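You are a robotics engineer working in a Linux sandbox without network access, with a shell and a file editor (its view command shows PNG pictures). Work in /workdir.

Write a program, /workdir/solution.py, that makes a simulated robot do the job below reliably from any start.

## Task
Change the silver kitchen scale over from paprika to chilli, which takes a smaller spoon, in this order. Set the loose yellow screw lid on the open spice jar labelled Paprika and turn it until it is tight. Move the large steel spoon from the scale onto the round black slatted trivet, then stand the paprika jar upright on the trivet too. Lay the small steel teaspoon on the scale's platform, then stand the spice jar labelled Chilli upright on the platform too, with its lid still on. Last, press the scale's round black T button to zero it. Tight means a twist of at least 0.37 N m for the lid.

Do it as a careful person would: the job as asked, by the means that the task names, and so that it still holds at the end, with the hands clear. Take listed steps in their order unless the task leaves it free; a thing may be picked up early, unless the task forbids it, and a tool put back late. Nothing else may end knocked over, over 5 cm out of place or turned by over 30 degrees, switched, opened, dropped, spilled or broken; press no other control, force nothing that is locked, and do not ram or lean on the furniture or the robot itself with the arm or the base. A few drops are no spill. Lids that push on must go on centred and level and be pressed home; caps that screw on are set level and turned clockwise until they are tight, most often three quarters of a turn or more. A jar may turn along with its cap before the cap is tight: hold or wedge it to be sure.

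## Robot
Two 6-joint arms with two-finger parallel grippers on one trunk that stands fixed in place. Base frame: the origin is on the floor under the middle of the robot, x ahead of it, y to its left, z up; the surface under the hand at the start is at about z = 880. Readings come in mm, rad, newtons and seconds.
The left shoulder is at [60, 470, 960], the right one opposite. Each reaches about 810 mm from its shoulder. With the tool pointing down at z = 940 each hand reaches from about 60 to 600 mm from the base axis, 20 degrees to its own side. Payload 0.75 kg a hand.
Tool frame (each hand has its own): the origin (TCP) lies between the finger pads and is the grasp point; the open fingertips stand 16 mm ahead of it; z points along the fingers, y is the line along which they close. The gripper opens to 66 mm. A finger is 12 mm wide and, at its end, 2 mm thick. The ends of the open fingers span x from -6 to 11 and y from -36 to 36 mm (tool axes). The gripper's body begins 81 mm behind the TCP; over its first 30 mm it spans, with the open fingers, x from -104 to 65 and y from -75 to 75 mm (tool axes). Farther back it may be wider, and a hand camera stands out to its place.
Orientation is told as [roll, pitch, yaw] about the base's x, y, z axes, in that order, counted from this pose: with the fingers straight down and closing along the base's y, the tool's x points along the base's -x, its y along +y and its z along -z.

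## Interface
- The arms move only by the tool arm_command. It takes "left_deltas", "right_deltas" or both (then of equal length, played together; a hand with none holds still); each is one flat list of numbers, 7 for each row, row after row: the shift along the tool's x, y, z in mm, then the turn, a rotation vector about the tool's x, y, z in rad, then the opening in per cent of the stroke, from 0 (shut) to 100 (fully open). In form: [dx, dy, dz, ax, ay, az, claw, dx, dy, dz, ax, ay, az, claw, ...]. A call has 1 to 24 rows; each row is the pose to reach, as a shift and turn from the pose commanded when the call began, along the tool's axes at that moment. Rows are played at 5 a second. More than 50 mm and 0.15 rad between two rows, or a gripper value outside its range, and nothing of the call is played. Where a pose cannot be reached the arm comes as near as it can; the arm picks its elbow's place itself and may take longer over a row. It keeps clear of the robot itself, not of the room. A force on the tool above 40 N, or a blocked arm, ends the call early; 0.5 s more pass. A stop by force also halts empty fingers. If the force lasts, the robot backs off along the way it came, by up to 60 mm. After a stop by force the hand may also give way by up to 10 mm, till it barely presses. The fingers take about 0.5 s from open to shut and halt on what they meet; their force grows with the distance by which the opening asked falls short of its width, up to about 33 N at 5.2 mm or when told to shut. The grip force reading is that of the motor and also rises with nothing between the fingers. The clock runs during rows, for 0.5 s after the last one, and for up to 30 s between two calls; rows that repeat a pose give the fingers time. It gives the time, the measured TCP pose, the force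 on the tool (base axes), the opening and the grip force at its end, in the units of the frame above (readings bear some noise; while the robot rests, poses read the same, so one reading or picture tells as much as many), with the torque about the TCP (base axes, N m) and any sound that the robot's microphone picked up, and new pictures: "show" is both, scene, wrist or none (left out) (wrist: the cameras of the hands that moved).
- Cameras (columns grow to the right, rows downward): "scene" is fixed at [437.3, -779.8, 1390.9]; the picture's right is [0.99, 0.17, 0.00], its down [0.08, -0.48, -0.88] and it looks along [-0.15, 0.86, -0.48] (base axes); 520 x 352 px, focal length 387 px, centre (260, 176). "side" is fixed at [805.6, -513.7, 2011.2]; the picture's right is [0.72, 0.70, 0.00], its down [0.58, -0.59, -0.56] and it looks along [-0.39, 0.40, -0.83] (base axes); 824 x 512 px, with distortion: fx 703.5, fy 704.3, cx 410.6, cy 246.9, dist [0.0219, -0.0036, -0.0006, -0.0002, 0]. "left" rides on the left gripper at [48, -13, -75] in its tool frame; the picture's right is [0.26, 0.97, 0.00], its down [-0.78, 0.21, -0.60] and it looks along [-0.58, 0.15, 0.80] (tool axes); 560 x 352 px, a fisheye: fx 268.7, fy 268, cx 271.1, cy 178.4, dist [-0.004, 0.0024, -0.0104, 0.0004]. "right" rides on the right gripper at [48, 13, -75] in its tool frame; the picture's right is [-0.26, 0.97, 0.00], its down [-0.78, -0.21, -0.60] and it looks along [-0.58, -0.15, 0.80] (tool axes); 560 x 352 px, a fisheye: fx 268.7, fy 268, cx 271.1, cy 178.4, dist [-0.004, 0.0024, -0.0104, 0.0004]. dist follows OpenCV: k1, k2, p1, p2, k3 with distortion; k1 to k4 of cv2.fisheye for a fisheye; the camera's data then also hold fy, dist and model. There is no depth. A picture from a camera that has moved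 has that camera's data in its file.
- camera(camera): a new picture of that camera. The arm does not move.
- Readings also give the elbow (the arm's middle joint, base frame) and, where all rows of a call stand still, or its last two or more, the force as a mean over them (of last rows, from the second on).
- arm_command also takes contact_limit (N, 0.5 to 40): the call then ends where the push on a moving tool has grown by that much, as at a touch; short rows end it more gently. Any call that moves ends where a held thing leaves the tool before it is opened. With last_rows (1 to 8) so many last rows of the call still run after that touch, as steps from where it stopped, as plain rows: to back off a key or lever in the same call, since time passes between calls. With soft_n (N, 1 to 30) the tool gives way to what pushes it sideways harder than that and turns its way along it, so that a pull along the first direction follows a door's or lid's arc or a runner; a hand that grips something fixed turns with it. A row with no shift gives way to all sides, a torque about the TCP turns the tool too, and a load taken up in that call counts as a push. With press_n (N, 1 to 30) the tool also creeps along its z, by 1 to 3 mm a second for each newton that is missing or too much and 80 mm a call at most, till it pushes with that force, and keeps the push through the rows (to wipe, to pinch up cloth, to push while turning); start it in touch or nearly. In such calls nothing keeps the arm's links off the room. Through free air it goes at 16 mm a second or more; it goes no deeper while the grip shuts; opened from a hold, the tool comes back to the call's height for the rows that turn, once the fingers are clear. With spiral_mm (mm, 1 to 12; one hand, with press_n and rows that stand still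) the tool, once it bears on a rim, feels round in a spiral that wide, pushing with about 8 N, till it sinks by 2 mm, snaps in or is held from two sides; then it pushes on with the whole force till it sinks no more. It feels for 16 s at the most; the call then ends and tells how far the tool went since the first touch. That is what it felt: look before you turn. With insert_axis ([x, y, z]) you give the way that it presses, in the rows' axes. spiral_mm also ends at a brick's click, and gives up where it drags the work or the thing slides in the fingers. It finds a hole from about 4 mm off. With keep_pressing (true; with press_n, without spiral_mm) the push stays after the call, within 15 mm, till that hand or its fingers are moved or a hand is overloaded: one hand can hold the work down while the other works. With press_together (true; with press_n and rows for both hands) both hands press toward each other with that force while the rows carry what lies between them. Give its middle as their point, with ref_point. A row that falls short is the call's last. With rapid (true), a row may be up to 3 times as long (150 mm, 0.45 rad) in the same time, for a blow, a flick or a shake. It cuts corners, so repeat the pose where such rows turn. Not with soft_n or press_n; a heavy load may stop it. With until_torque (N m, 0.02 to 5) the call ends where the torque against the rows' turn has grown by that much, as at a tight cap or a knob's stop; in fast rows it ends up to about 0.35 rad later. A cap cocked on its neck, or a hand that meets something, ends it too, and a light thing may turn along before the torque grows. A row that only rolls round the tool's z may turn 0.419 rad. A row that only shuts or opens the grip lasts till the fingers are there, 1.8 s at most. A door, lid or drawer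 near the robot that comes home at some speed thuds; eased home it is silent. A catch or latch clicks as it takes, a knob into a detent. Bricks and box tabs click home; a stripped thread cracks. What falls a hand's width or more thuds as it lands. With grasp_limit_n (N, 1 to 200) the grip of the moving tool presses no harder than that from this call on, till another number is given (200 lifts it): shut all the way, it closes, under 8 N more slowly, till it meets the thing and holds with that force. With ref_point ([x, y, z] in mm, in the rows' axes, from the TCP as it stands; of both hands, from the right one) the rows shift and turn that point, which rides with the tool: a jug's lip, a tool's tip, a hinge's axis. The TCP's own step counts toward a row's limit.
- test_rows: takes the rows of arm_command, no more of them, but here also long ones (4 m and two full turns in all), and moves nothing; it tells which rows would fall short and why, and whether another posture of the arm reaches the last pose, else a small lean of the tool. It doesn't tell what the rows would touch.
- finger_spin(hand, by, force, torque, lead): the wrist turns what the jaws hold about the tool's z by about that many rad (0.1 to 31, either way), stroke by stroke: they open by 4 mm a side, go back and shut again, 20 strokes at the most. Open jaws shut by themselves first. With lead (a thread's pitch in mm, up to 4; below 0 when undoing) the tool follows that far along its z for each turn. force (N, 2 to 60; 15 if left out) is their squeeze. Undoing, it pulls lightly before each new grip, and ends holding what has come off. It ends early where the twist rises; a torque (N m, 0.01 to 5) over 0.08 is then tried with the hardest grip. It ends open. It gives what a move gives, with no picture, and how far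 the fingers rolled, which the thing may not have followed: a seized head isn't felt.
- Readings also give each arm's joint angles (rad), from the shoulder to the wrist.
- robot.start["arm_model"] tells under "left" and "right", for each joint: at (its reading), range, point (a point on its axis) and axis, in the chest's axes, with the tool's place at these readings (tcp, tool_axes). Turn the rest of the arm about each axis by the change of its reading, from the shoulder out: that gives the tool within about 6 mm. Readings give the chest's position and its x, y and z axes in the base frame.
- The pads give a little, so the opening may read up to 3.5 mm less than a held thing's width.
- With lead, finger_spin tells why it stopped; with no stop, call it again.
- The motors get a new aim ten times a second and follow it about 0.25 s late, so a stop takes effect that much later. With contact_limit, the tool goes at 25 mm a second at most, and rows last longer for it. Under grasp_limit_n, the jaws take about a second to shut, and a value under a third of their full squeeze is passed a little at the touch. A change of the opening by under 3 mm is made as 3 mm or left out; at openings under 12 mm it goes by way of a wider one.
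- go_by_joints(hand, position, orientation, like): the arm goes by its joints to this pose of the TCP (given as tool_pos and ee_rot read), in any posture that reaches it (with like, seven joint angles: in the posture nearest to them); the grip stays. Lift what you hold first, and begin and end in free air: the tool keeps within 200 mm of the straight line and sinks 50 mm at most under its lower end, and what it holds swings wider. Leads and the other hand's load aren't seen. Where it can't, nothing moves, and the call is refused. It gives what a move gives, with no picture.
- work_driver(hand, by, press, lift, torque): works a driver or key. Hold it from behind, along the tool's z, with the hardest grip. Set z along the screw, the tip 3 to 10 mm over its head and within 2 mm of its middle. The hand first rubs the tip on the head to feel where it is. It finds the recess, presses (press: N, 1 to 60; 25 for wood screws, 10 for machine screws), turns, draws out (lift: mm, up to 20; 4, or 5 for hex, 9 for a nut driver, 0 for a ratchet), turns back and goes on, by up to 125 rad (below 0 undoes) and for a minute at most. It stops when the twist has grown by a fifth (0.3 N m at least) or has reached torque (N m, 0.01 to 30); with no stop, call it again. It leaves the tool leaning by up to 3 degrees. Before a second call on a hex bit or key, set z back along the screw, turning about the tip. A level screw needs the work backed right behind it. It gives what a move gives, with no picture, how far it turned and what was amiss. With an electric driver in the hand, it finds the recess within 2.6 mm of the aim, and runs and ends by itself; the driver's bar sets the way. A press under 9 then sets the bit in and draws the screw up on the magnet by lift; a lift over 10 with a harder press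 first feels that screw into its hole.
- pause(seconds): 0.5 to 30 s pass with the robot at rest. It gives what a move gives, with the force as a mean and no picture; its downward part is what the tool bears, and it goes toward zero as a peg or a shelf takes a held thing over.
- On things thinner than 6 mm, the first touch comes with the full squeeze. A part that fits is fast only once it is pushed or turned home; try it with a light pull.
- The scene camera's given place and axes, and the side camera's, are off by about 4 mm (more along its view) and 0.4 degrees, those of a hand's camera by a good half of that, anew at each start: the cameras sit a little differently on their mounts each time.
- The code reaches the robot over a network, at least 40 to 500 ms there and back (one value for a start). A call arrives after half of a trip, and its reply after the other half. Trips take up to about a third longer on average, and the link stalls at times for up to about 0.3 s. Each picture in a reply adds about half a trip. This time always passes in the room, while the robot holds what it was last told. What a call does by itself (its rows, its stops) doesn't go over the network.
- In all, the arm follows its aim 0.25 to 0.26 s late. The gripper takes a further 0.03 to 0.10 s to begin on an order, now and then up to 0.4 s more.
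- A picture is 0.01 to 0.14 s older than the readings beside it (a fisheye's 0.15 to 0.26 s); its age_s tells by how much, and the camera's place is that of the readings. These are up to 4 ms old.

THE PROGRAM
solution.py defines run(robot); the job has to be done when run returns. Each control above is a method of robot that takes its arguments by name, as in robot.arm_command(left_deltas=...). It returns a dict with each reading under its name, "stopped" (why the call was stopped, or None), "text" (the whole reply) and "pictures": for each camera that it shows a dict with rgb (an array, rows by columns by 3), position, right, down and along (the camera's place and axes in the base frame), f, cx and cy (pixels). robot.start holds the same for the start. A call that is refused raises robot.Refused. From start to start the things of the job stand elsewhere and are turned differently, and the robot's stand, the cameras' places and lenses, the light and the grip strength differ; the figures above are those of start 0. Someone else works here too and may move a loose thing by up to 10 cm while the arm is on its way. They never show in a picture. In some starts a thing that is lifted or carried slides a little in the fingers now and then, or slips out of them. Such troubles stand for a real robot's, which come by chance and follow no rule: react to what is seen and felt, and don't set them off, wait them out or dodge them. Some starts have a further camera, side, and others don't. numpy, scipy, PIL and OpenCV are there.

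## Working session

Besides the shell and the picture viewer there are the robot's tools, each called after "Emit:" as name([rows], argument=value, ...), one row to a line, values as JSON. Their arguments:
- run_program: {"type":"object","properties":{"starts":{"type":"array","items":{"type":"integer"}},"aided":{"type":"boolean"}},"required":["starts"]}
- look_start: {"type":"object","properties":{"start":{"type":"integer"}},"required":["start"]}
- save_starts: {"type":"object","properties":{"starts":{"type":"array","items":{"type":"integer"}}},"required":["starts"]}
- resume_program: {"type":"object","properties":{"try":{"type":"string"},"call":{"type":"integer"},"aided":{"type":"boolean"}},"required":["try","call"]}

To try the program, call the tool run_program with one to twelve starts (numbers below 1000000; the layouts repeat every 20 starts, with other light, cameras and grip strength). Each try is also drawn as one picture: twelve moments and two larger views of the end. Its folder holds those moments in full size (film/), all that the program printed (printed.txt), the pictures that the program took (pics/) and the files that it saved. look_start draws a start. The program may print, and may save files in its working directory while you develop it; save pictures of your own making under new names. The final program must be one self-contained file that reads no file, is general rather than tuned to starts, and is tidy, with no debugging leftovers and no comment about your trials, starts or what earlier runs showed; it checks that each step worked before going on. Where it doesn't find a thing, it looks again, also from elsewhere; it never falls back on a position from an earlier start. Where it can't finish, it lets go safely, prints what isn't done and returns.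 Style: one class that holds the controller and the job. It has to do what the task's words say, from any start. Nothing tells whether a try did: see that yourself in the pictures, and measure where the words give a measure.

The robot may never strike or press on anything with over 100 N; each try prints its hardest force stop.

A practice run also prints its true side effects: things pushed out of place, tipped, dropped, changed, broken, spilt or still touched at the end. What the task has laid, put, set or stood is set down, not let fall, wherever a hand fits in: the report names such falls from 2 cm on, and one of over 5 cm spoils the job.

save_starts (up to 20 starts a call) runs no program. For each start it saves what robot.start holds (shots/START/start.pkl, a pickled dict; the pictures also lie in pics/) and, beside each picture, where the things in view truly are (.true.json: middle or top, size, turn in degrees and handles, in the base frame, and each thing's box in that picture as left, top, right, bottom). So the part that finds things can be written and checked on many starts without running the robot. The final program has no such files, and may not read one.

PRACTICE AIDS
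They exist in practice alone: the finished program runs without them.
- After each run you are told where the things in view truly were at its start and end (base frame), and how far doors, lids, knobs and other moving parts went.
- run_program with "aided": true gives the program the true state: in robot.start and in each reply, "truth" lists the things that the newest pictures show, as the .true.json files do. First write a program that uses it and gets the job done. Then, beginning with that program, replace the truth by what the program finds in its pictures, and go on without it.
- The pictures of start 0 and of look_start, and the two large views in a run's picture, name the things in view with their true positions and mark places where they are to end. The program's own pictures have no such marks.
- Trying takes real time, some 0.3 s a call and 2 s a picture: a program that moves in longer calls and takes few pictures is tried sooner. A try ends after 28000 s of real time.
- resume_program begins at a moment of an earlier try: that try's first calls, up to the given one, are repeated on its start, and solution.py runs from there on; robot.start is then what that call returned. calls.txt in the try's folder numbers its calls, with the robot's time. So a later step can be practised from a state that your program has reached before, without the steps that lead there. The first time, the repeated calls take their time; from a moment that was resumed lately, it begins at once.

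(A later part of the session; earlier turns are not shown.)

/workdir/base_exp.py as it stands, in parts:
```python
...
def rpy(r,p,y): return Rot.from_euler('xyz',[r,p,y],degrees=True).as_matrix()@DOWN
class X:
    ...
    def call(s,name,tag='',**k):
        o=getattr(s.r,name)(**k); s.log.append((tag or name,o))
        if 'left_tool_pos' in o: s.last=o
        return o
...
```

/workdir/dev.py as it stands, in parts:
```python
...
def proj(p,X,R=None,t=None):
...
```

Emit:
run_program(starts=[0], aided=true)

```text
start 0: the program ran to its end; ended at 51 s after 28 calls; force stops 0; side effects: none; picture: runs/002_start0/film.png
truly, at the start (base frame, mm): spice jar middle [363.0, 129.0, 948.0], turned 0.0 degrees; spoon middle [412.0, 219.0, 907.0], turned -2.0 degrees; trivet middle [307.0, -252.0, 889.0], turned -4.0 degrees; teaspoon middle [252.0, 233.0, 887.0], turned 103.0 degrees; kitchen scale pan top [438.0, 150.0, 898.0], turned -90.0 degrees; spice jar middle [390.0, -106.0, 930.0], turned -40.0 degrees; kitchen scale tare button middle [334.0, 95.0, 899.0], slid to -0.0 (shut 0.0, open 2.0); lid middle [390.0, -106.0, 974.0], turned -40.0 degrees; lid middle [280.0, 20.0, 889.0], turned -90.0 degrees; kitchen scale middle [420.0, 150.0, 889.0], turned -90.0 degrees; steel stone dish middle [555.0, 390.0, 895.0], turned -90.0 degrees; cherry stone middle [567.0, 386.0, 887.0], turned -74.0 degrees; pitted cherry middle [664.0, -43.0, 916.0], turned 8.0 degrees; pitted cherry middle [665.0, -16.0, 916.0], turned 70.0 degrees; pitted cherry middle [670.0, -66.0, 916.0], turned 37.0 degrees; pitted cherry middle [682.0, 6.0, 916.0], turned -13.0 degrees
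truly, at the end (base frame, mm): spice jar middle [363.0, 129.0, 948.0], turned 0.0 degrees; spoon middle [412.0, 219.0, 907.0], turned -2.0 degrees; trivet middle [307.0, -252.0, 889.0], turned -4.0 degrees; teaspoon middle [252.0, 233.0, 887.0], turned 103.0 degrees; kitchen scale pan top [438.0, 150.0, 898.0], turned -90.0 degrees; spice jar middle [390.0, -106.0, 930.0], turned -40.0 degrees; kitchen scale tare button middle [334.0, 95.0, 899.0], slid to -0.0 (shut 0.0, open 2.0); lid middle [390.0, -106.0, 974.0], turned -40.0 degrees; lid middle [280.0, 20.0, 889.0], turned -90.0 degrees; kitchen scale middle [420.0, 150.0, 889.0], turned -90.0 degrees; cherry stone middle [544.0, 374.0, 887.0], turned 4.0 degrees; cherry stone middle [554.0, 368.0, 887.0], turned -168.0 degrees; cherry stone middle [544.0, 386.0, 887.0], turned -43.0 degrees; cherry stone middle [554.0, 381.0, 887.0], turned 145.0 degrees; steel stone dish middle [555.0, 390.0, 895.0], turned -90.0 degrees; cherry stone middle [568.0, 374.0, 887.0], turned -27.0 degrees
truly, parts that move: kitchen scale tare button slides from 0 (shut) to 2 (open) mm: -0 at the start, -0 to -0 on the way, -0 at the end
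 here)', 'right hand would fall short': 'row 1 (row 1: the arm is stretched; short by 170.0 mm and 0.0 rad; no clear posture reaches the last pose from here)', 'truth': [{'name': 'spice jar', 'centre': [363.0, 129.0, 948.0], 'size': [43.0, 43.0, 100.0], 'yaw': 0.0, 'tilt': 0, 'foot_top_z': [898.0, 998.0]}, {'name': 'spoon', 'centre': [412.0, 219.0, 907.0], 'size': [189.0, 39.0, 18.0], 'yaw': -2.0, 'tilt': 0, 'foot_top_z': [898.0, 916.0], 'handles': [[386.0, 220.0, 906.0]]}, {'name': 'trivet', 'centre': [307.0, -252.0, 889.0], 'size': [180.0, 180.0, 18.0], 'yaw': -4.0, 'tilt': 0, 'foot_top_z': [880.0, 898.0]}, {'name': 'teaspoon', 'centre': [252.0, 233.0, 887.0], 'size': [140.0, 29.0, 14.0], 'yaw': 103.0, 'tilt': 0, 'foot_top_z': [880.0, 894.0], 'handles': [[256.0, 214.0, 887.0]]}, {'name': 'kitchen scale pan', 'top': [438.0, 150.0, 898.0], 'size': [146.0, 140.0], 'yaw': -90.0}, {'name': 'spice jar', 'centre': [390.0, -106.0, 930.0], 'size': [43.0, 43.0, 100.0], 'yaw': -40.0, 'tilt': 0, 'foot_top_z': [880.0, 980.0]}, {'name': 'kitchen scale tare button', 'centre': [334.0, 95.0, 899.0], 'handles': [[334.0, 95.0, 901.0]], 'moves': 'slides', 'axis': [0.0, 0.0, -1.0], 'now': -0.0, 'shut_open': [0.0, 2.0]}, {'name': 'lid', 'centre': [390.0, -106.0, 974.0], 'size': [39.0, 39.0, 18.0], 'yaw': -40.0, 'tilt': 0, 'foot_top_z': [965.0, 983.0]}, {'name': 'lid', 'centre': [280.0, 20.0, 889.0], 'size': [39.0, 39.0, 18.0], 'yaw': -90.0, 'tilt': 0, 'foot_top_z': [880.0, 898.0]}, {'name': 'kitchen scale', 'centre': [420.0, 150.0, 889.0], 'size': [170.0, 220.0, 18.0], 'yaw': -90.0, 'tilt': 0, 'foot_top_z': [880.0, 898.0]}, {'name': 'cherry stone', 'centre': [544.0, 374.0, 887.0], 'size': [10.0, 9.0, 6.0], 'yaw': 4.0, 'tilt': 13, 'foot_top_z': [883.0, 891.0]}, {'name': 'cherry stone', 'centre':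 [554.0, 368.0, 887.0], 'size': [10.0, 9.0, 6.0], 'yaw': -168.0, 'tilt': 13, 'foot_top_z': [883.0, 891.0]}, {'name': 'cherry stone', 'centre': [544.0, 386.0, 887.0], 'size': [10.0, 9.0, 6.0], 'yaw': -43.0, 'tilt': 13, 'foot_top_z': [883.0, 891.0]}, {'name': 'cherry stone', 'centre': [554.0, 381.0, 887.0], 'size': [10.0, 9.0, 6.0], 'yaw': 145.0, 'tilt': 13, 'foot_top_z': [883.0, 891.0]}, {'name': 'steel stone dish', 'centre': [555.0, 390.0, 895.0], 'size': [100.0, 98.0, 29.0], 'yaw': -90.0, 'tilt': 0, 'foot_top_z': [880.0, 909.0]}, {'name': 'cherry stone', 'centre': [568.0, 374.0, 887.0], 'size': [10.0, 9.0, 6.0], 'yaw': -27.0, 'tilt': 13, 'foot_top_z': [883.0, 891.0]}], 'pictures': {}}
```

```bash
cd /workdir; ls runs/002_start0 runs/002_start0/*/ | head -70; cut -c1-400 runs/002_start0/printed.txt; head -20 runs/002_start0/calls.txt | cut -c1-250
```

```text
runs/002_start0:
calls.txt
film
film.png
log.pkl
pics
printed.txt
solution.py

runs/002_start0/film/:
00_0s.png
01_5s.png
02_14s.png
03_14s.png
04_19s.png
05_25s.png
06_31s.png
07_37s.png
08_45s.png
09_45s.png
10_49s.png
11_51s.png

runs/002_start0/pics/:
000_left.json
000_left.png
000_right.json
000_right.png
000_scene.json
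000_scene.png
000_side.json
000_side.png
002_left.json
002_left.png
003_left.json
003_left.png
005_left.json
005_left.png
006_left.json
006_left.png
007_left.json
007_left.png
009_left.json
009_left.png
010_left.json
010_left.png
012_left.json
012_left.png
013_left.json
013_left.png
014_left.json
014_left.png
015_left.json
015_left.png
017_left.json
017_left.png
018_left.json
018_left.png
019_left.json
019_left.png
021_right.json
021_right.png
023_right.json
023_right.png
024_right.json
024_right.png
025_right.json
025_right.png
027_right.json
027_right.png
 right t 2.7 err [2.3 0.8 0. ] [ 0.57  0.4  -0.17] F [10.7, 4.7, 7.9] [-0.01, -0.34, -0.09] None
view left t 4.0 err [ 0.5 -0.6  2.7] [-0.29 -0.17 -0.  ] F [-13.7, 12.4, -15.5] [-0.26, -0.41, 0.11] None
view left t 5.4 err [-13.1   2.2   0.5] [-0.1  -4.    0.31] F [-20.6, 14.7, -18.5] [-0.21, -0.44, 0.18] None
view left t 7.9 err [  4.4  -3.  -12.5] [0.93 1.34 0.03] F [14.6, -13.2, 7.4] [-0.08, 0.15, 0.02] None
view left t 10.4 err [-4.3  4.4 11.5] [-0.92 -0.97 -0.7 ] F [-13.7, 19.3, -15.4] [-0.41, -0.2, -0.07] None
view left t 13.8 err [ 0.  -2.3  0.7] [-0.11 -0.17  0.73] F [-14.2, 19.3, -14.4] [-0.46, -0.17, 0.01] None
view left t 15.9 err [  3.1  -2.7 -10.4] [ 0.92  1.2  -0.17] F [18.8, -12.7, 10.3] [0.35, 0.31, 0.09] None
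view left t 18.9 err [ 1.4 -0.4 -3. ] [-0.11  0.63  0.09] F [11.2, -7.9, 3.3] [0.21, 0.06, 0.07] None
view left t 21.5 err [60.5 66.2  0. ] [ -0.1   -0.28 102.19] F [12.5, -9.8, 6.1] [-0.07, 0.06, -0.02] None
view left t 22.5 err [-10.7 135.4   0.3] [-0.04 -0.22 67.02] F [0.9, -0.7, -5.0] [-0.3, -0.32, -0.02] None
view left t 23.5 err [88.4 64.4 40.5] [-25.9    7.49 144.8 ] F [8.6, -6.0, 0.9] [-0.12, -0.07, 0.04] None
view left t 24.6 err [ 57.4  23.4 -49.3] [ -0.36  -0.13 146.62] F [10.8, -6.7, 4.1] [-0.02, 0.11, 0.0] None
view left t 25.6 err [ 85.4 192.4   0.9] [ -0.05  -0.7  146.22] F [-3.8, 4.2, -8.7] [-0.38, -0.31, -0.02] None
view left t 26.7 err [ 85.1 -38.1  51.2] [ 12.65  -4.73 145.67] F [-2.4, 1.9, -7.7] [-0.37, -0.3, -0.08] None
view left t 27.7 err [ 54.3  21.3 -48.7] [ -0.22  -0.73 145.93] F [1.9, -0.3, -5.2] [-0.29, -0.08, 0.02] None
clock: 27.7
left_tool_pos: [384.3, 211.3, 1101.3]
left_ee_rot: [-0.01, 0.0, 2.547]
left_ft_force: [1.9, -0.3, -5.2]
left_moment: [-0.29, -0.08, 0.02]
left_finger_gap: 66.0
left_finger_force: 0.0
left_joint angles: [0.679, 0.211, 0.0, 1.157, -0.01, 1.773, -3.061]
left_elbow: [154.1, 394.1, 1241.0]
left hand out of reach, approached as far as the arm can: row 1 (row 1: joint 6 at its end (1 is at the shoulder); short by 3.0 mm and 0.122 rad)
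right_tool_pos: [300.0, -401.0, 1149.7]
right_ee_rot: [0.012, 0.009, -0.005]
right_ft_force: [3.7, 2.0, 1.7]
right_moment: [-0.01, -0.03, -0.04]
right_finger_gap: 66.0
right_finger_force: 0.2
right_joint angles: [0.269, -0.316, 0.0, 1.597, 0.014, 1.866, 0.278]
right_elbow: [25.0, -480.0, 1264.0]
left joints allow a turn about the tool's z of: [0.0, -6.109]
chest position: [-0.0, -0.1, 960.0]
chest axes: [[1.0, 0.0, 0.0], [0.0, 1.0, 0.0], [0.0, 0.0, 1.0]]
dict_keys(['stopped', 'text', 'clock', 'left_tool_pos', 'left_ee_rot', 'left_ft_force', 'left_moment', 'left_finger_gap', 'left_finger_force', 'left_joint angles', 'left_elbow', 'left hand out of reach, approached as far as the arm can', 'right_tool_pos', 'right_ee_rot', 'right_ft_force', 'right_moment', 'right_finger_gap', 'right_finger_force', 'right_joint angles', 'right_elbow', "left joints al
 left t 28.7 err [  83.4 -190.   -48.4] [ -0.22  -0.73 145.7 ] F [9.3, -7.8, 5.0] [0.03, 0.21, -0.01] None
view right t 30.9 err [-2.8 -2.1 -0.2] [-0.11 -0.63  0.23] F [-9.5, -12.0, -12.8] [0.3, -0.11, 0.07] None
view right t 32.6 err [-0.5  1.8  2.2] [ 0.11 -0.22 -0.14] F [-16.2, -12.9, -14.3] [0.18, -0.3, -0.11] None
view right t 35.1 err [ 2.8 -1.6  2.4] [ 0.16 -0.   -0.14] F [1.8, 2.7, 7.2] [-0.21, 0.26, 0.0] None
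view right t 36.6 err [ -2.  -26.7  -6.3] [-0.59  0.03 -3.68] F [-4.9, -10.9, -4.2] [0.33, -0.08, 0.02] None
view right t 37.9 err [ -1.7 -24.5 -11.1] [-0.5   0.68 48.82] F [-4.8, -9.8, -5.7] [0.22, -0.21, -0.02] None
view right t 40.1 err [-0.3  4.9 -6.6] [-0.57  0.63  0.01] F [13.7, 17.3, 9.2] [-0.32, 0.1, -0.03] None
view right t 45.3 err [ 1.2 -1.4 -1.3] [-0.02  0.26  0.3 ] F [4.9, 6.4, 1.0] [-0.03, 0.15, 0.04] None
view right t 48.6 err [-0.6 -3.8 16.3] [ 1.63 -1.24 -0.66] F [2.0, 3.1, 7.2] [-0.23, 0.26, -0.1] None
taken dict_keys(['stopped', 'text', 'taken', 'truth', 'pictures'])
clock: 51.1
left_tool_pos: [382.4, 210.6, 1103.3]
left_ee_rot: [-0.012, 0.007, 2.541]
left_ft_force: [5.5, -4.9, 2.6]
left_mean force: [5.52, -4.46, 2.14]
left_moment: [0.04, 0.15, -0.01]
left_finger_gap: 66.0
left_finger_force: 0.1
left_joint angles: [0.684, 0.204, 0.0, 1.161, -0.012, 1.772, -3.061]
left_elbow: [152.0, 394.9, 1242.1]
right_tool_pos: [298.9, -53.4, 1075.4]
right_ee_rot: [0.017, -0.379, 0.334]
right_ft_force: [0.6, 0.9, 5.5]
right_mean force: [1.06, 1.4, 5.56]
right_moment: [-0.2, 0.24, -0.11]
right_finger_gap: 66.0
right_finger_force: 0.0
right_joint angles: [1.159, 0.227, 0.0, 1.271, -0.267, 1.375, 0.838]
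right_elbow: [109.9, -354.8, 1239.0]
chest position: [-0.0, -0.1, 960.0]
chest axes: [[1.0, 0.0, 0.0], [0.0, 1.0, 0.0], [0.0, 0.0, 1.0]]
{'stopped': None, 'text': 'right hand would fall short: row 1 (row 1: the arm is stretched; short by 170.0 mm and 0.0 rad; no clear posture reaches the last pose from here)', 'right hand would fall short': 'row 1 (row 1: the arm is stretched; short by 170.0 mm and 0.0 rad; no clear posture reaches the last pose from here)', 'truth': [{'name': 'spice jar', 'centre': [363.0, 129.0, 948.0], 'size': [
1 2.7 s arm_command
2 4.0 s arm_command
3 5.4 s arm_command
4 7.9 s arm_command
5 10.4 s arm_command
6 13.8 s arm_command
7 15.9 s arm_command
8 18.9 s arm_command
9 21.5 s arm_command
10 22.5 s arm_command
11 23.5 s arm_command
12 24.6 s arm_command
13 25.6 s arm_command
14 26.7 s arm_command
15 27.7 s arm_command
16 28.7 s arm_command
17 30.9 s arm_command
18 32.6 s arm_command
19 35.1 s arm_command
20 36.6 s arm_command
```

```bash
cd /workdir; cat > sheet.py <<'E'
import sys,cv2,glob,numpy as np,os
# sheet.py out cols scale files...
out,cols,sc=sys.argv[1],int(sys.argv[2]),float(sys.argv[3])
ims=[]
for f in sys.argv[4:]:
    im=cv2.imread(f); im=cv2.resize(im,None,fx=sc,fy=sc,interpolation=cv2.INTER_AREA if sc<1 else cv2.INTER_CUBIC)
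    cv2.putText(im,os.path.basename(f)[:-4],(4,14),0,0.5,(0,0,0),3);cv2.putText(im,os.path.basename(f)[:-4],(4,14),0,0.5,(0,255,255),1);ims.append(im)
H=max(i.shape[0] for i in ims);W=max(i.shape[1] for i in ims)
rows=(len(ims)+cols-1)//cols
M=np.zeros((rows*H,cols*W,3),np.uint8)
for k,im in enumerate(ims): M[k//cols*H:k//cols*H+im.shape[0],k%cols*W:k%cols*W+im.shape[1]]=im
cv2.imwrite(out,M)
E
cd runs/002_start0/pics; ls | tr '\n' ' '; python3 /workdir/sheet.py /workdir/tmp/a.png 3 1 002_left.png 003_left.png 005_left.png 006_left.png 007_left.png 009_left.png 010_left.png 021_right.png 024_right.png
```

```text
000_left.json 000_left.png 000_right.json 000_right.png 000_scene.json 000_scene.png 000_side.json 000_side.png 002_left.json 002_left.png 003_left.json 003_left.png 005_left.json 005_left.png 006_left.json 006_left.png 007_left.json 007_left.png 009_left.json 009_left.png 010_left.json 010_left.png 012_left.json 012_left.png 013_left.json 013_left.png 014_left.json 014_left.png 015_left.json 015_left.png 017_left.json 017_left.png 018_left.json 018_left.png 019_left.json 019_left.png 021_right.json 021_right.png 023_right.json 023_right.png 024_right.json 024_right.png 025_right.json 025_right.png 027_right.json 027_right.png 028_right.json 028_right.png 029_right.json 029_right.png 031_right.json 031_right.png 032_side.json 032_side.png 033_scene.json 033_scene.png 
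```

View /workdir/tmp/a.png

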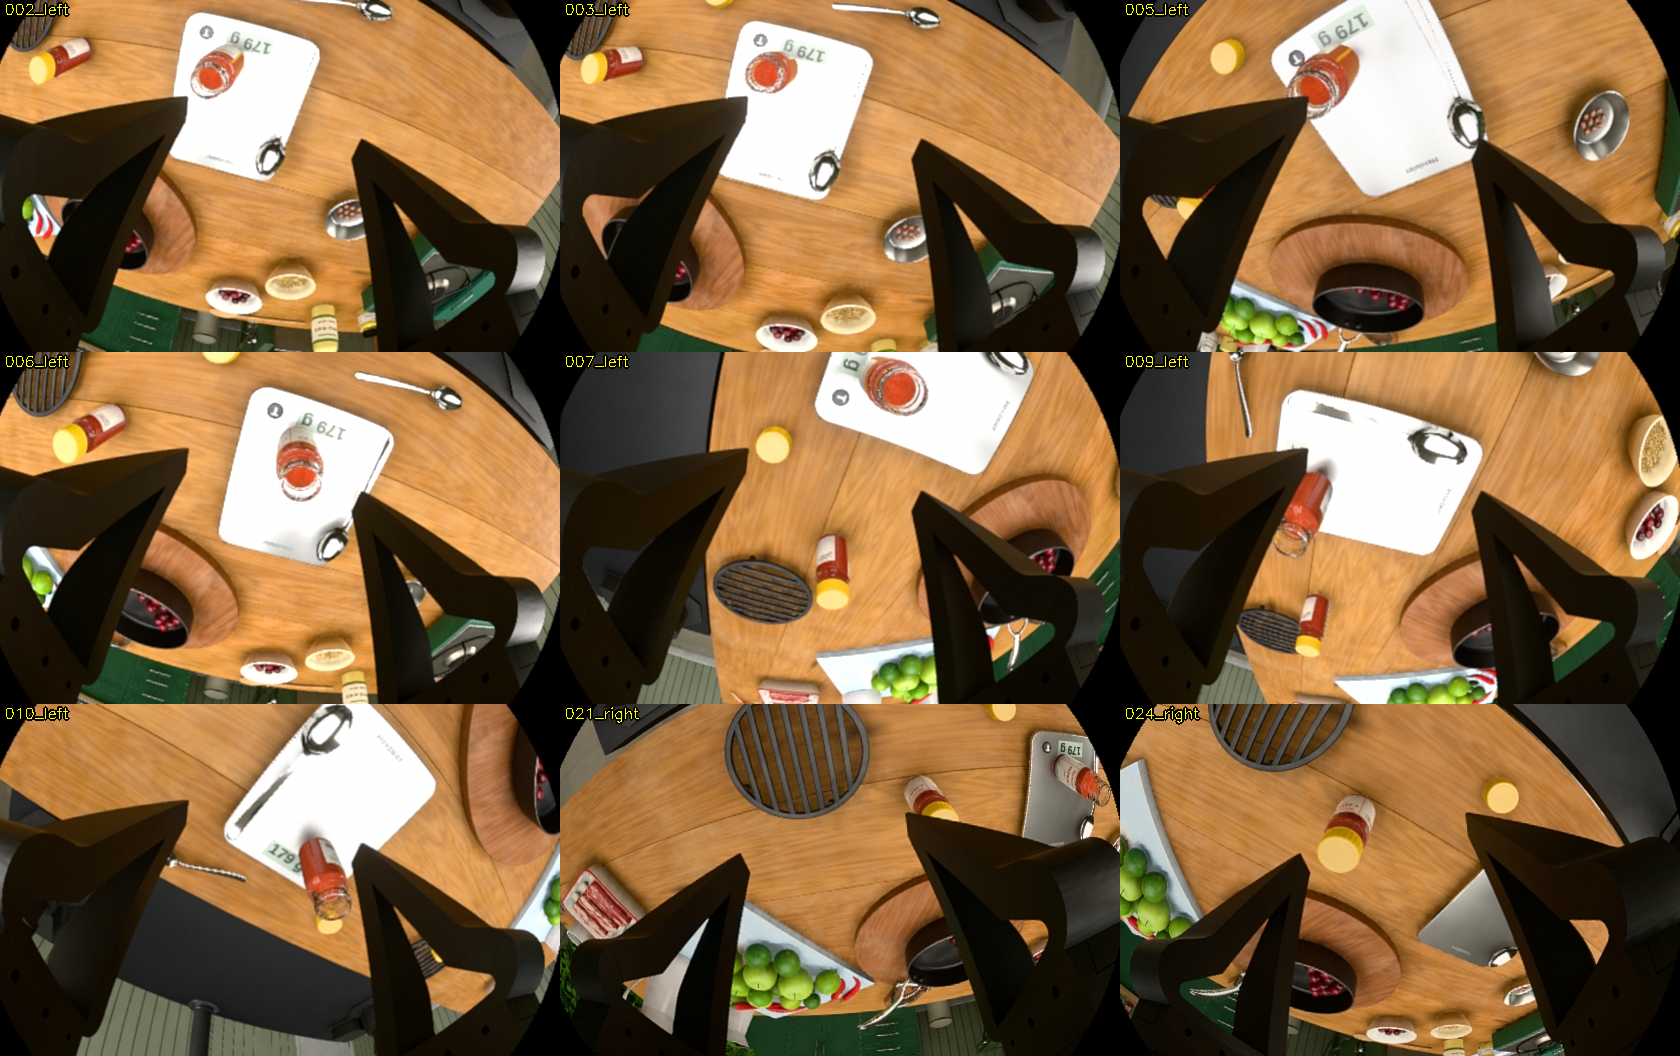

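```bash
cd /workdir; cat >> dev.py <<'E'
def ortho(p,R=None,t=None,z=880,x=(180,640),y=(-420,480),res=1.,img=None):
    xs=np.arange(x[1],x[0],-res);ys=np.arange(y[1],y[0],-res)
    G=np.stack(np.broadcast_arrays(xs[:,None],ys[None,:],z),-1)
    u=proj(p,G,R,t).astype(np.float32)
    return cv2.remap(p['rgb'] if img is None else img,u[...,0],u[...,1],cv2.INTER_CUBIC)
E
python3 - <<'E'
from dev import *
L=pickle.load(open('runs/002_start0/log.pkl','rb'))
P=[(c,p) for t,o in L for c,p in o['pictures'].items()]
print([c for c,p in P])
out=[]
for k in [3,2,7,8,18,21]:
    c,p=P[k]
    im=ortho(p)
    g=np.log(im.astype(np.float32).sum(-1)+10)
    b=cv2.GaussianBlur(g,(0,0),1)-cv2.GaussianBlur(g,(0,0),5)
    out.append(np.hstack([im[:,:,::-1],np.clip(128+b*2500,0,255).astype(np.uint8)[...,None].repeat(3,2)]))
cv2.imwrite('tmp/a.png',np.vstack([out[0],out[1],out[3]]))
E
```

```text
['scene', 'right', 'left', 'side', 'left', 'left', 'left', 'left', 'left', 'left', 'left', 'left', 'left', 'left', 'left', 'left', 'left', 'left', 'right', 'right', 'right', 'right', 'right', 'right', 'right', 'right', 'side', 'scene']
```

View /workdir/tmp/a.png

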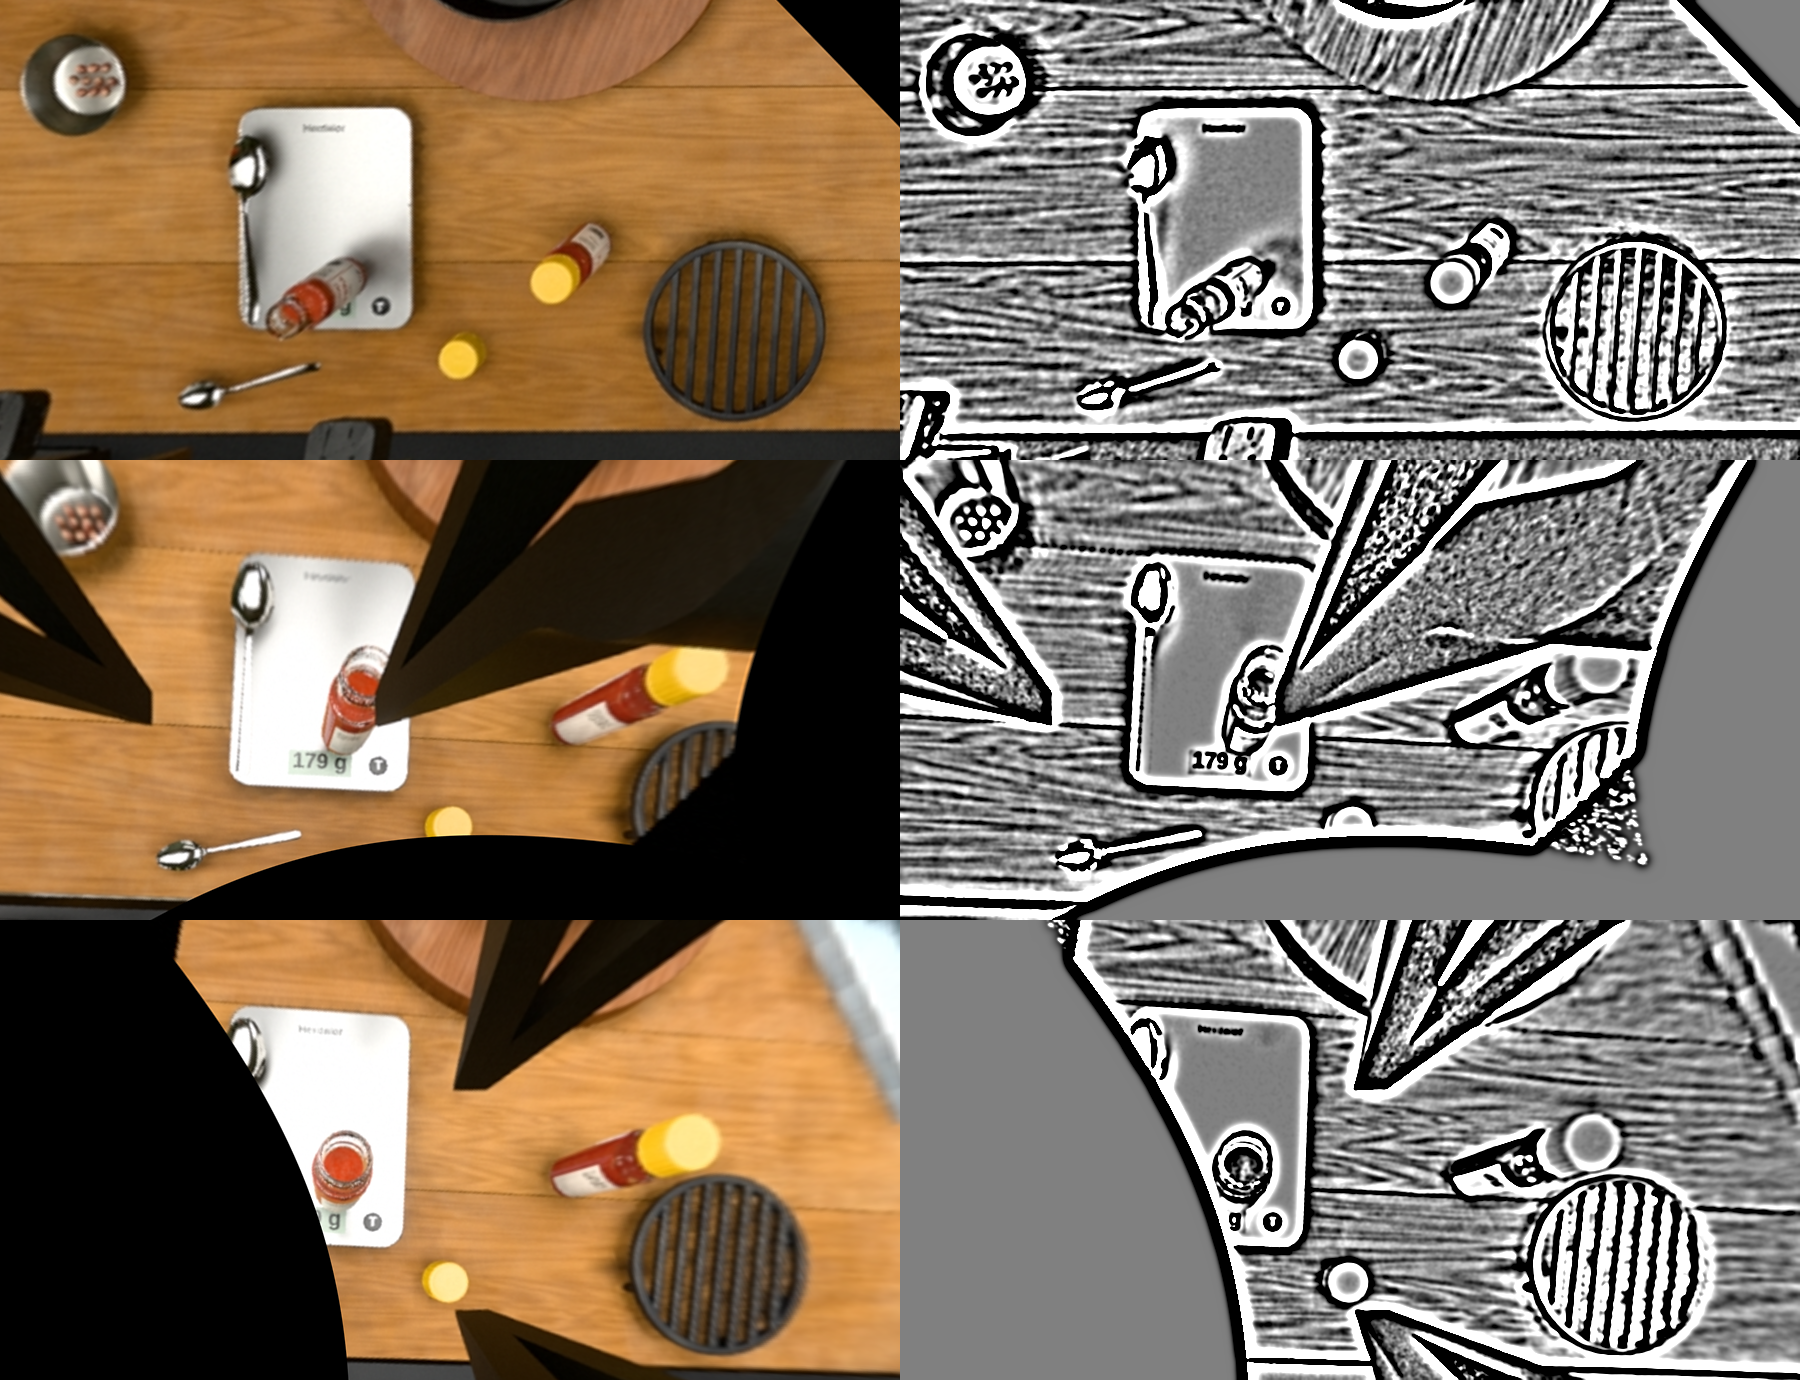

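```bash
cd /workdir; cat > reg.py <<'E'
import numpy as np, cv2
from types import SimpleNamespace as NS
from scipy.spatial.transform import Rotation as Rot
from scipy.optimize import least_squares
np.set_printoptions(precision=2,suppress=True,linewidth=170)
TABLE=880.
def mkview(p):
    R=np.array([p['right'],p['down'],p['along']],float).T
    u,_,v=np.linalg.svd(R);R=u@v
    t=np.array(p['position'],float)
    return NS(rgb=p['rgb'],R=R.copy(),t=t.copy(),R0=R,t0=t,f=np.array([p['f'],p.get('fy',p['f'])]),c=np.array([p['cx'],p['cy']]),
              fish=p.get('model')=='fisheye',k=np.array(p.get('dist',np.zeros(5)),float))
def project(v,X):
    c=(np.asarray(X)-v.t)@v.R
    k=v.k
    if v.fish:
        r=np.hypot(c[...,0],c[...,1])+1e-9; th=np.arctan2(r,c[...,2]); q=th*th
        d=th*(1+q*(k[0]+q*(k[1]+q*(k[2]+q*k[3]))))
        d=np.where(th>1.35,9,d)
        n=c[...,:2]*(d/r)[...,None]
    else:
        n=c[...,:2]/np.maximum(c[...,2:],1); q=np.minimum((n*n).sum(-1),1)
        n=n*(1+q*(k[0]+q*k[1]))[...,None]
    return n*v.f+v.c
def rays(v,uv):
    n=(np.asarray(uv,float)-v.c)/v.f;k=v.k
    d=np.linalg.norm(n,axis=-1)+1e-9;th=d.copy()
    for _ in range(4):
        q=th*th
        th=d/(1+q*(k[0]+q*(k[1]+q*(k[2]+q*k[3])))) if v.fish else d/(1+q*(k[0]+q*k[1]))
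    if not v.fish: th=np.arctan(th)
    return np.concatenate([n*(np.sin(th)/d)[...,None],np.cos(th)[...,None]],-1)
def hit(R,t,d,z=TABLE):
    w=d@R.T
    return t+w*((z-t[2])/np.minimum(w[...,2],-1e-3))[...,None]
X0,Y0,RES=160.,-520.,1.25
NX,NY=400,880
GRID=np.stack(np.broadcast_arrays((X0+RES*np.arange(NX))[:,None],(Y0+RES*np.arange(NY))[None,:],TABLE),-1).astype(np.float32)
def woodmask(v):
    f=cv2.GaussianBlur(v.rgb.astype(np.float32),(0,0),1.0)+4
    L=np.log(f);a=L[...,0]-L[...,1];b=L[...,1]-L[...,2];l=L[...,1]
    m=(a>0.15)&(a<0.7)&(b>0.3)&(b<1.5)&(f[...,0]>70)
    if m.sum()<500: return np.zeros(m.shape,bool)
    a0,b0,l0=np.median(a[m]),np.median(b[m]),np.median(l[m])
    m=(abs(a-a0)<0.12)&(abs(b-b0)<0.3)&(abs(l-l0)<0.5)
    m=cv2.morphologyEx(m.astype(np.uint8),cv2.MORPH_CLOSE,np.ones((3,3)))
    return cv2.erode(m,np.ones((5,5)),borderValue=0,borderType=cv2.BORDER_CONSTANT)>0
def grain(v):
    if not hasattr(v,'wood'):
        v.wood=woodmask(v).astype(np.float32); v.lum=np.log(v.rgb[...,:2].astype(np.float32).sum(-1)+10)
    u=project(v,GRID).astype(np.float32)
    m=cv2.remap(v.wood,u[...,0],u[...,1],cv2.INTER_LINEAR)>0.99
    d=GRID-v.t;dist2=(d*d).sum(-1)
    foot=dist2/(v.t[2]-TABLE)/v.f[0]
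    m=(m&(foot<(3.5 if v.fish else 7))).astype(np.float32)
    g=cv2.remap(v.lum,u[...,0],u[...,1],cv2.INTER_CUBIC)
    bl=lambda a,s:cv2.GaussianBlur(a*m,(0,0),s)/(cv2.GaussianBlur(m,(0,0),s)+1e-4)
    b=(bl(g,0.9)-bl(g,3.5))*m
    b=np.clip(b/np.sqrt(bl(b*b,8)+1e-5),-2.5,2.5)*m
    v.tex,v.m,v.foot=b,m,foot
    v.Rg,v.tg=v.R.copy(),v.t.copy()
def match(tex,m,tex2,m2,S,h=16,step=20):
    out=[]
    cm=cv2.blur(m,(2*h+1,2*h+1));cm2=cv2.blur(m2,(2*h+1,2*h+1))
    pad=np.pad(tex2,S+h)
    for i in range(h,NX-h,step):
        for j in range(h,NY-h,step):
            if cm[i,j]<0.65 or cm2[i,j]<0.5: continue
            T=tex[i-h:i+h+1,j-h:j+h+1]
            r=cv2.matchTemplate(pad[i:i+2*(S+h)+1,j:j+2*(S+h)+1],T,cv2.TM_CCORR)/((T*T).sum()+1e-3)
            a,b=np.unravel_index(r.argmax(),r.shape)
            if min(a,b)<1 or max(a,b)>=2*S or r[a,b]<0.35: continue
            q=r[a-1:a+2,b-1:b+2]
            g=np.array([q[2,1]-q[0,1],q[1,2]-q[1,0]])/2
            x=(q[2,2]+q[0,0]-q[0,2]-q[2,0])/4
            H=-np.array([[q[2,1]+q[0,1]-2*q[1,1],x],[x,q[1,2]+q[1,0]-2*q[1,1]]])
            if np.linalg.det(H)<1e-5: continue
            d=np.clip(np.linalg.solve(H,g),-1,1)
            out.append((i,j,i+a-S+d[0],j+b-S+d[1],r[a,b],H[0,0],H[1,1]))
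    return np.array(out).reshape(-1,7)
def cell(ij): return np.c_[X0+RES*ij[:,0],Y0+RES*ij[:,1],np.full(len(ij),TABLE)]
def camray(v,X):
    d=(X-v.tg)@v.Rg
    return d/np.linalg.norm(d,axis=1)[:,None]
E
cat > t1.py <<'E'
from reg import *
import pickle,time,sys
L=pickle.load(open(sys.argv[1],'rb'))
V=[]
for t,o in L:
    for c,p in o['pictures'].items():
        v=mkview(p);v.cam=c;v.o=o;V.append(v)
side=[v for v in V if v.cam=='side'][-1]
grain(side)
for v in V:
    if not v.fish: continue
    t0=time.time()
    for S in (32,8,4):
        grain(v)
        M=match(v.tex,v.m,side.tex,side.m,S)
        if len(M)<8: break
        d=camray(v,cell(M[:,:2]));Xw=cell(M[:,2:4])
        def res(x):
            R=Rot.from_rotvec(x[:3]).as_matrix()@v.R0
            return np.r_[((hit(R,v.t0+x[3:],d)-Xw)[:,:2]*[1,0.5]).ravel(),x[3:]/10]
        x=np.r_[Rot.from_matrix(v.R@v.R0.T).as_rotvec(),v.t-v.t0]
        for fs in ((10,3,1) if S>10 else (1,0.5)):
            s=least_squares(res,x,loss='cauchy',f_scale=fs,x_scale=[.01]*3+[3]*3);x=s.x
        v.R=Rot.from_rotvec(x[:3]).as_matrix()@v.R0;v.t=v.t0+x[3:]
        e=np.linalg.norm(s.fun[:-3].reshape(-1,2),axis=1)
        if S==32: n0=(e<2).sum(),len(e)
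    tcp=np.array(v.o[v.cam+'_tool_pos']);tt=v.t+v.R@v.R0.T@(tcp-v.t0)
    print(v.cam,n0,(e<1).sum(),len(e),'med %.2f'%np.median(e),'rot',np.degrees(x[:3]),'cam',x[3:],'tcp',tt-tcp,np.array(v.o[v.cam+'_joint angles'])[[0,1,3,4,5,6]],'%.2f'%(time.time()-t0))
E
python3 t1.py runs/002_start0/log.pkl
```

```text
right (np.int64(113), 142) 125 144 med 0.38 rot [-1.97 -3.47  1.1 ] cam [ 3.53  6.26 -8.11] tcp [ 8.24  4.67 -4.69] [1.06 0.42 0.83 0.   1.91 1.06] 0.35
left (np.int64(96), 129) 107 123 med 0.41 rot [-2.   -0.38  2.44] cam [  7.28 -10.08  -1.5 ] tcp [  7.27 -10.67  -1.6 ] [0.87 0.07 1.33 0.   1.75 0.86] 0.30
left (np.int64(127), 159) 131 157 med 0.41 rot [-1.99 -0.52  2.23] cam [ 6.7  -9.06 -2.1 ] tcp [ 6.95 -9.77 -2.04] [0.8  0.17 1.04 0.   1.93 0.8 ] 0.34
left (np.int64(120), 157) 124 139 med 0.41 rot [-1.6  -0.98  2.31] cam [ 5.11 -7.49 -2.67] tcp [ 6.04 -8.46 -2.44] [0.68 0.41 0.69 0.15 2.19 0.76] 0.32
left (np.int64(91), 115) 96 113 med 0.40 rot [-2.   -0.57  2.63] cam [  5.83 -11.29  -2.22] tcp [  7.72 -11.99  -0.94] [ 0.72  0.28  1.1   0.    1.79 -0.07] 0.31
left (np.int64(107), 135) 111 132 med 0.43 rot [-2.09 -0.19  2.24] cam [ 7.03 -9.01 -1.43] tcp [ 6.9  -9.79 -1.62] [ 0.94  0.36  0.9  -0.    1.86  0.93] 0.33
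left (np.int64(90), 106) 85 95 med 0.28 rot [-2.1  -0.2   2.57] cam [  2.24 -12.43  -3.23] tcp [  4.72 -14.44  -1.37] [ 0.94  0.4   0.87 -0.    1.86 -0.62] 0.31
left (np.int64(75), 103) 73 89 med 0.29 rot [-1.99 -0.97  2.5 ] cam [  2.52 -10.75  -3.24] tcp [  5.88 -12.79  -1.36] [ 0.55  0.27  1.12 -0.    1.78 -1.02] 0.33
left (np.int64(81), 102) 76 96 med 0.50 rot [-2.02 -0.87  2.5 ] cam [-0.2  -7.36 -1.86] tcp [  2.28 -11.69  -1.35] [ 0.55  0.25  1.12  0.01  1.78 -2.24] 0.35
left (np.int64(92), 123) 99 117 med 0.42 rot [-2.04 -0.76  2.52] cam [ 0.86 -4.16  0.21] tcp [ 1.31 -8.87 -0.84] [ 0.66  0.21  1.16 -0.    1.77 -3.06] 0.29
left (np.int64(84), 121) 100 116 med 0.40 rot [-2.09 -0.84  2.54] cam [ 0.8  -3.92  0.38] tcp [ 1.35 -8.7  -0.75] [ 0.66  0.21  1.16 -0.    1.77 -3.06] 0.29
left (np.int64(87), 125) 98 116 med 0.41 rot [-2.07 -0.86  2.51] cam [ 0.48 -4.25  0.53] tcp [ 1.06 -8.99 -0.61] [ 0.66  0.21  1.16 -0.    1.77 -3.06] 0.33
left (np.int64(88), 124) 100 114 med 0.43 rot [-2.04 -0.76  2.45] cam [ 0.68 -4.54  0.03] tcp [ 1.12 -9.19 -1.04] [ 0.67  0.21  1.16 -0.    1.77 -3.06] 0.31
left (np.int64(84), 123) 98 116 med 0.42 rot [-2.13 -0.82  2.47] cam [ 0.81 -4.36  0.26] tcp [ 1.3  -9.13 -0.9 ] [ 0.67  0.21  1.16 -0.01  1.77 -3.06] 0.30
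left (np.int64(84), 121) 101 113 med 0.41 rot [-2.04 -0.8   2.44] cam [ 0.71 -4.72  0.38] tcp [ 1.18 -9.33 -0.74] [ 0.68  0.21  1.16 -0.01  1.77 -3.06] 0.32
left (np.int64(83), 123) 98 115 med 0.43 rot [-2.05 -0.82  2.45] cam [ 0.37 -4.54  0.38] tcp [ 0.84 -9.18 -0.77] [ 0.68  0.21  1.16 -0.01  1.77 -3.06] 0.31
right (np.int64(111), 149) 150 158 med 0.30 rot [-2.49 -3.05  1.2 ] cam [ 5.97  3.79 -5.91] tcp [10.1   1.67 -2.68] [ 0.85  0.04  1.22 -0.01  1.88  0.84] 0.37
right (np.int64(124), 160) 144 153 med 0.27 rot [-2.62 -2.88  0.67] cam [ 4.09  7.58 -7.21] tcp [ 8.47  4.07 -5.18] [0.7  0.29 0.89 0.2  2.15 0.8 ] 0.38
right (np.int64(103), 141) 130 150 med 0.34 rot [-2.32 -3.32  1.17] cam [ 2.74  3.2  -4.78] tcp [ 6.53  1.09 -3.23] [0.99 0.32 0.99 0.   1.83 0.2 ] 0.38
right (np.int64(100), 129) 123 136 med 0.35 rot [-2.76 -2.69  0.33] cam [ -0.74   3.58 -10.72] tcp [  2.63   0.17 -10.44] [ 1.08  0.76  0.27 -0.01  2.13  0.09] 0.38
right (np.int64(92), 138) 117 127 med 0.35 rot [-2.09 -3.16  0.94] cam [  0.68   4.65 -10.37] tcp [ 4.39  2.6  -9.  ] [1.08 0.76 0.29 0.   2.11 0.23] 0.35
right (np.int64(71), 104) 84 101 med 0.36 rot [-2.6  -3.5   1.43] cam [ 3.67  1.29 -2.28] tcp [ 7.17 -1.84 -3.57] [ 0.88  0.25  1.14  0.    1.77 -0.69] 0.31
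right (np.int64(80), 98) 101 107 med 0.25 rot [-2.51 -3.23  1.8 ] cam [ 7.55  5.3  -6.5 ] tcp [13.22  2.56 -3.53] [0.86 0.22 1.15 0.   1.77 1.91] 0.30
right (np.int64(60), 106) 108 120 med 0.31 rot [-1.94 -3.73  1.7 ] cam [ 3.65  3.87 -4.59] tcp [ 6.47  4.35 -0.32] [ 1.16  0.23  1.27 -0.27  1.38  0.84] 0.31
```

```bash
cd /workdir; cat >> reg.py <<'E'
J=[0,1,3,4,5,6]
def mkarm(start,h):
    a=start['arm_model'][h]
    A=np.array(start['chest axes'],float).T;c=np.array(start['chest position'],float)
    ax=np.array(a['axis'],float)[J]@A.T;ax/=np.linalg.norm(ax,axis=1)[:,None]
    u,_,vt=np.linalg.svd(A@np.array(a['tool_axes'],float).T)
    return NS(at=np.array(a['at'])[J],lim=np.array(a['range'])[J],pt=np.array(a['point'],float)[J]@A.T+c,ax=ax,p=A@np.array(a['tcp'])+c,R=u@vt)
def rod(w):
    return cv2.Rodrigues(np.asarray(w,float))[0]
def fk(a,q,full=False):
    R=np.eye(3);t=np.zeros(3);P=[];A=[]
    for i in range(6):
        P.append(R@a.pt[i]+t);A.append(R@a.ax[i])
        r=rod(a.ax[i]*(q[i]-a.at[i]))
        t=R@(a.pt[i]-r@a.pt[i])+t;R=R@r
    if full: return R@a.p+t,R@a.R,np.array(P),np.array(A)
    return R@a.p+t,R@a.R
DOWN=np.diag([-1.,1.,-1.])
def readpose(o,h): return np.array(o[h+'_tool_pos']),Rot.from_euler('xyz',o[h+'_ee_rot']).as_matrix()@DOWN
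def rv(R): return Rot.from_matrix(R).as_rotvec()
E
cat >> t1.py <<'E'
for h in ('left','right'):
    a=mkarm(L[0][1],h)
    W=[v for v in V if v.cam==h]
    for v in W:
        v.q=np.array(v.o[h+'_joint angles'])[J]
        p,R=fk(a,v.q);p1,R1=readpose(v.o,h)
        v.mt=R1.T@(v.t0-p1);v.mR=R1.T@v.R0
        print('fk',p-p1,np.degrees(rv(R@R1.T)),v.mt)
    def res(x):
        r=[]
        for v in W:
            p,R=fk(a,v.q+x[:6]);p0,R0=fk(a,v.q)
            dR=R@R0.T
            t=p+dR@(v.t0-p0)+R@x[6:9];Rc=dR@v.R0@rod(x[9:12])
            G=rod([0,0,x[14]]);t=G@(t-[350,0,880])*(1+x[15])+[350,0,880]+[x[12],x[13],0];Rc=G@Rc
            r+=list(t-v.t)+list(rv(Rc@v.R.T)*300)
        return np.r_[r,x[:6]/0.05*.5,x[6:9]/2*.5,x[9:12]/0.004*.5,x[12:14]/8*.5,x[14:16]/0.007*.5]
    s=least_squares(res,np.zeros(16),x_scale=[.01]*6+[1]*3+[.01]*3+[1,1,.01,.01])
    print(h,np.degrees(s.x[:6]),s.x[6:9],np.degrees(s.x[9:12]),s.x[12:14],s.x[14:]*100);print(s.fun[:6*len(W)].reshape(-1,6))
E
python3 t1.py runs/002_start0/log.pkl | grep -v med
```

```text
fk [-0.23 -0.16  0.27] [-0.02  0.03  0.01] [ 47.8  -11.78 -74.25]
fk [-0.18 -0.06 -0.55] [ 0.1   0.1  -0.12] [ 47.48 -11.57 -74.19]
fk [ 0.08 -0.36 -0.24] [ 0.03  0.02 -0.02] [ 47.41 -12.09 -74.29]
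fk [-0.19  0.05 -0.2 ] [ 0.01  0.02 -0.07] [ 48.2  -11.81 -74.12]
fk [-0.21 -0.16  0.13] [-0.02  0.03 -0.03] [ 47.52 -11.78 -74.34]
fk [0.08 0.25 0.2 ] [-0.   -0.07 -0.03] [ 48.42 -12.66 -74.14]
fk [-0.09 -0.32 -0.53] [ 0.03  0.11 -0.12] [ 48.36 -12.51 -74.09]
fk [-0.19 -0.4  -0.48] [0.01 0.03 0.06] [ 47.85 -13.55 -74.1 ]
fk [ 0.13 -0.19 -0.75] [-0.02  0.09 -0.04] [ 47.14 -13.22 -74.15]
fk [ 0.09 -0.54 -0.21] [-0.05 -0.03 -0.1 ] [ 47.27 -13.4  -74.07]
fk [-0.09 -0.28 -0.42] [ 0.09  0.15 -0.04] [ 47.42 -13.5  -73.97]
fk [-0.12 -0.59 -0.62] [ 0.09  0.15 -0.1 ] [ 47.52 -13.25 -74.07]
fk [ 0.3  -0.31 -0.81] [ 0.06 -0.01 -0.02] [ 47.26 -13.25 -74.08]
fk [ 0.19 -0.    0.31] [-0.14 -0.08  0.04] [ 46.85 -13.35 -73.95]
fk [-0.05 -0.7   0.21] [-0.03 -0.02 -0.07] [ 47.35 -13.2  -74.17]
left [-0.56  0.37 -1.15  1.11 -1.1   2.04] [-3.32  0.78  3.52] [-0.01  0.02 -0.  ] [-1.1  -5.16] [ 0.17 -0.28]
[[-0.2  -0.07  0.84 -0.58  0.01  0.43]
 [ 0.08  0.12  0.86 -0.36 -0.07  0.46]
 [ 0.67  0.24 -0.36  0.01  1.12  0.  ]
 [-0.35  0.14 -0.41 -0.04 -0.88 -0.63]
 [ 0.06 -0.13  0.42 -0.36 -0.01  0.65]
 [ 0.01  0.43  0.09 -0.36 -0.19 -0.98]
 [-0.16 -0.09  0.26  0.54 -0.46  0.04]
 [-0.45  0.07  0.53  0.55 -0.78 -0.  ]
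 [-0.15 -0.26 -0.19  0.03 -0.16 -0.13]
 [-0.1  -0.53 -0.37  0.21  0.31 -0.28]
 [ 0.23 -0.19 -0.52  0.11  0.45 -0.14]
 [ 0.03  0.1  -0.02 -0.03 -0.04  0.19]
 [-0.08 -0.09 -0.26  0.41  0.28  0.05]
 [ 0.05  0.22 -0.37 -0.11  0.19  0.17]
 [ 0.38  0.07 -0.38 -0.08  0.32  0.13]]
fk [ 0.04 -0.46 -0.22] [-0.08 -0.04 -0.12] [ 47.53  11.51 -74.98]
fk [-0.2   0.12 -0.46] [-0.06  0.08  0.07] [ 47.43  11.64 -74.95]
fk [-0.02 -0.35  0.36] [-0.03  0.06  0.  ] [ 46.99  11.6  -75.28]
fk [-0.23  0.04  0.76] [ 0.05 -0.02  0.14] [ 47.96  11.63 -75.07]
fk [ 0.52 -0.12  0.15] [ 0.03 -0.03 -0.09] [ 48.18  11.59 -75.03]
fk [-0.1  -0.08 -0.45] [-0.08  0.02  0.  ] [ 48.5   12.08 -75.17]
fk [-0.16  0.31 -0.41] [0.01 0.02 0.08] [ 48.65  12.33 -74.89]
fk [ 0.03 -0.33  0.74] [ 0.07 -0.13 -0.02] [ 46.57  12.23 -75.16]
fk [ 0.43 -0.51 -0.76] [-0.14  0.09 -0.13] [ 47.9   11.53 -74.82]
right [ 0.97  1.45 -1.43 -4.3  -0.1  -1.41] [1.25 3.09 0.19] [ 0.23 -0.04 -0.07] [ 0.3  -1.55] [ 0.08 -0.22]
[[-0.48 -0.44 -0.61  0.3   0.64 -0.  ]
 [ 0.36  1.07  0.09 -0.91  0.83 -0.29]
 [ 0.56 -1.73 -1.22 -0.    2.66  0.4 ]
 [ 0.43  0.63 -1.46 -0.45 -0.15  0.98]
 [-0.36 -0.2   2.48  4.65 -2.28 -0.38]
 [-1.65 -0.92  1.71  1.26  0.03 -3.31]
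 [ 1.05  0.31 -0.16 -1.43  1.12  1.13]
 [-0.11 -0.16 -0.26  0.16  0.59 -1.  ]
 [ 0.21  1.44 -0.46 -1.7  -1.06  1.83]]
```

```bash
cd /workdir; cat > exp2.py <<'E'
def run(robot):
    x=X(robot); h='left'; D=[]
    def step(rows,tag=''):
        o=x.call('arm_command',left_deltas=[float(v) for r in rows for v in list(r)+[100]]); D.append((rows[-1],o))
    try:
        for centre in ([330,150,1070],[300,330,980]):
            step(x.rows(h,[centre[0],centre[1],1080],rpy(0,0,0))[:24] and [r[:6] for r in x.rows(h,[centre[0],centre[1],1080],rpy(0,0,0))])
            step([r[:6] for r in x.rows(h,centre,rpy(0,0,0))])
            for ax,s in ((2,2.5),(0,2.5),(1,2.5),(3,.015),(4,.015),(5,.015)):
                for sg,n in ((1,5),(-1,10),(1,5)):
                    for k in range(n):
                        d=[0]*6;d[ax]=sg*s;step([d])
        for k in range(3): step([[0]*6]*3)
    finally:
        pickle.dump((robot.start,D),open('log.pkl','wb'))
E
cat base_exp.py exp2.py > solution.py
```

```text
(no output)
```

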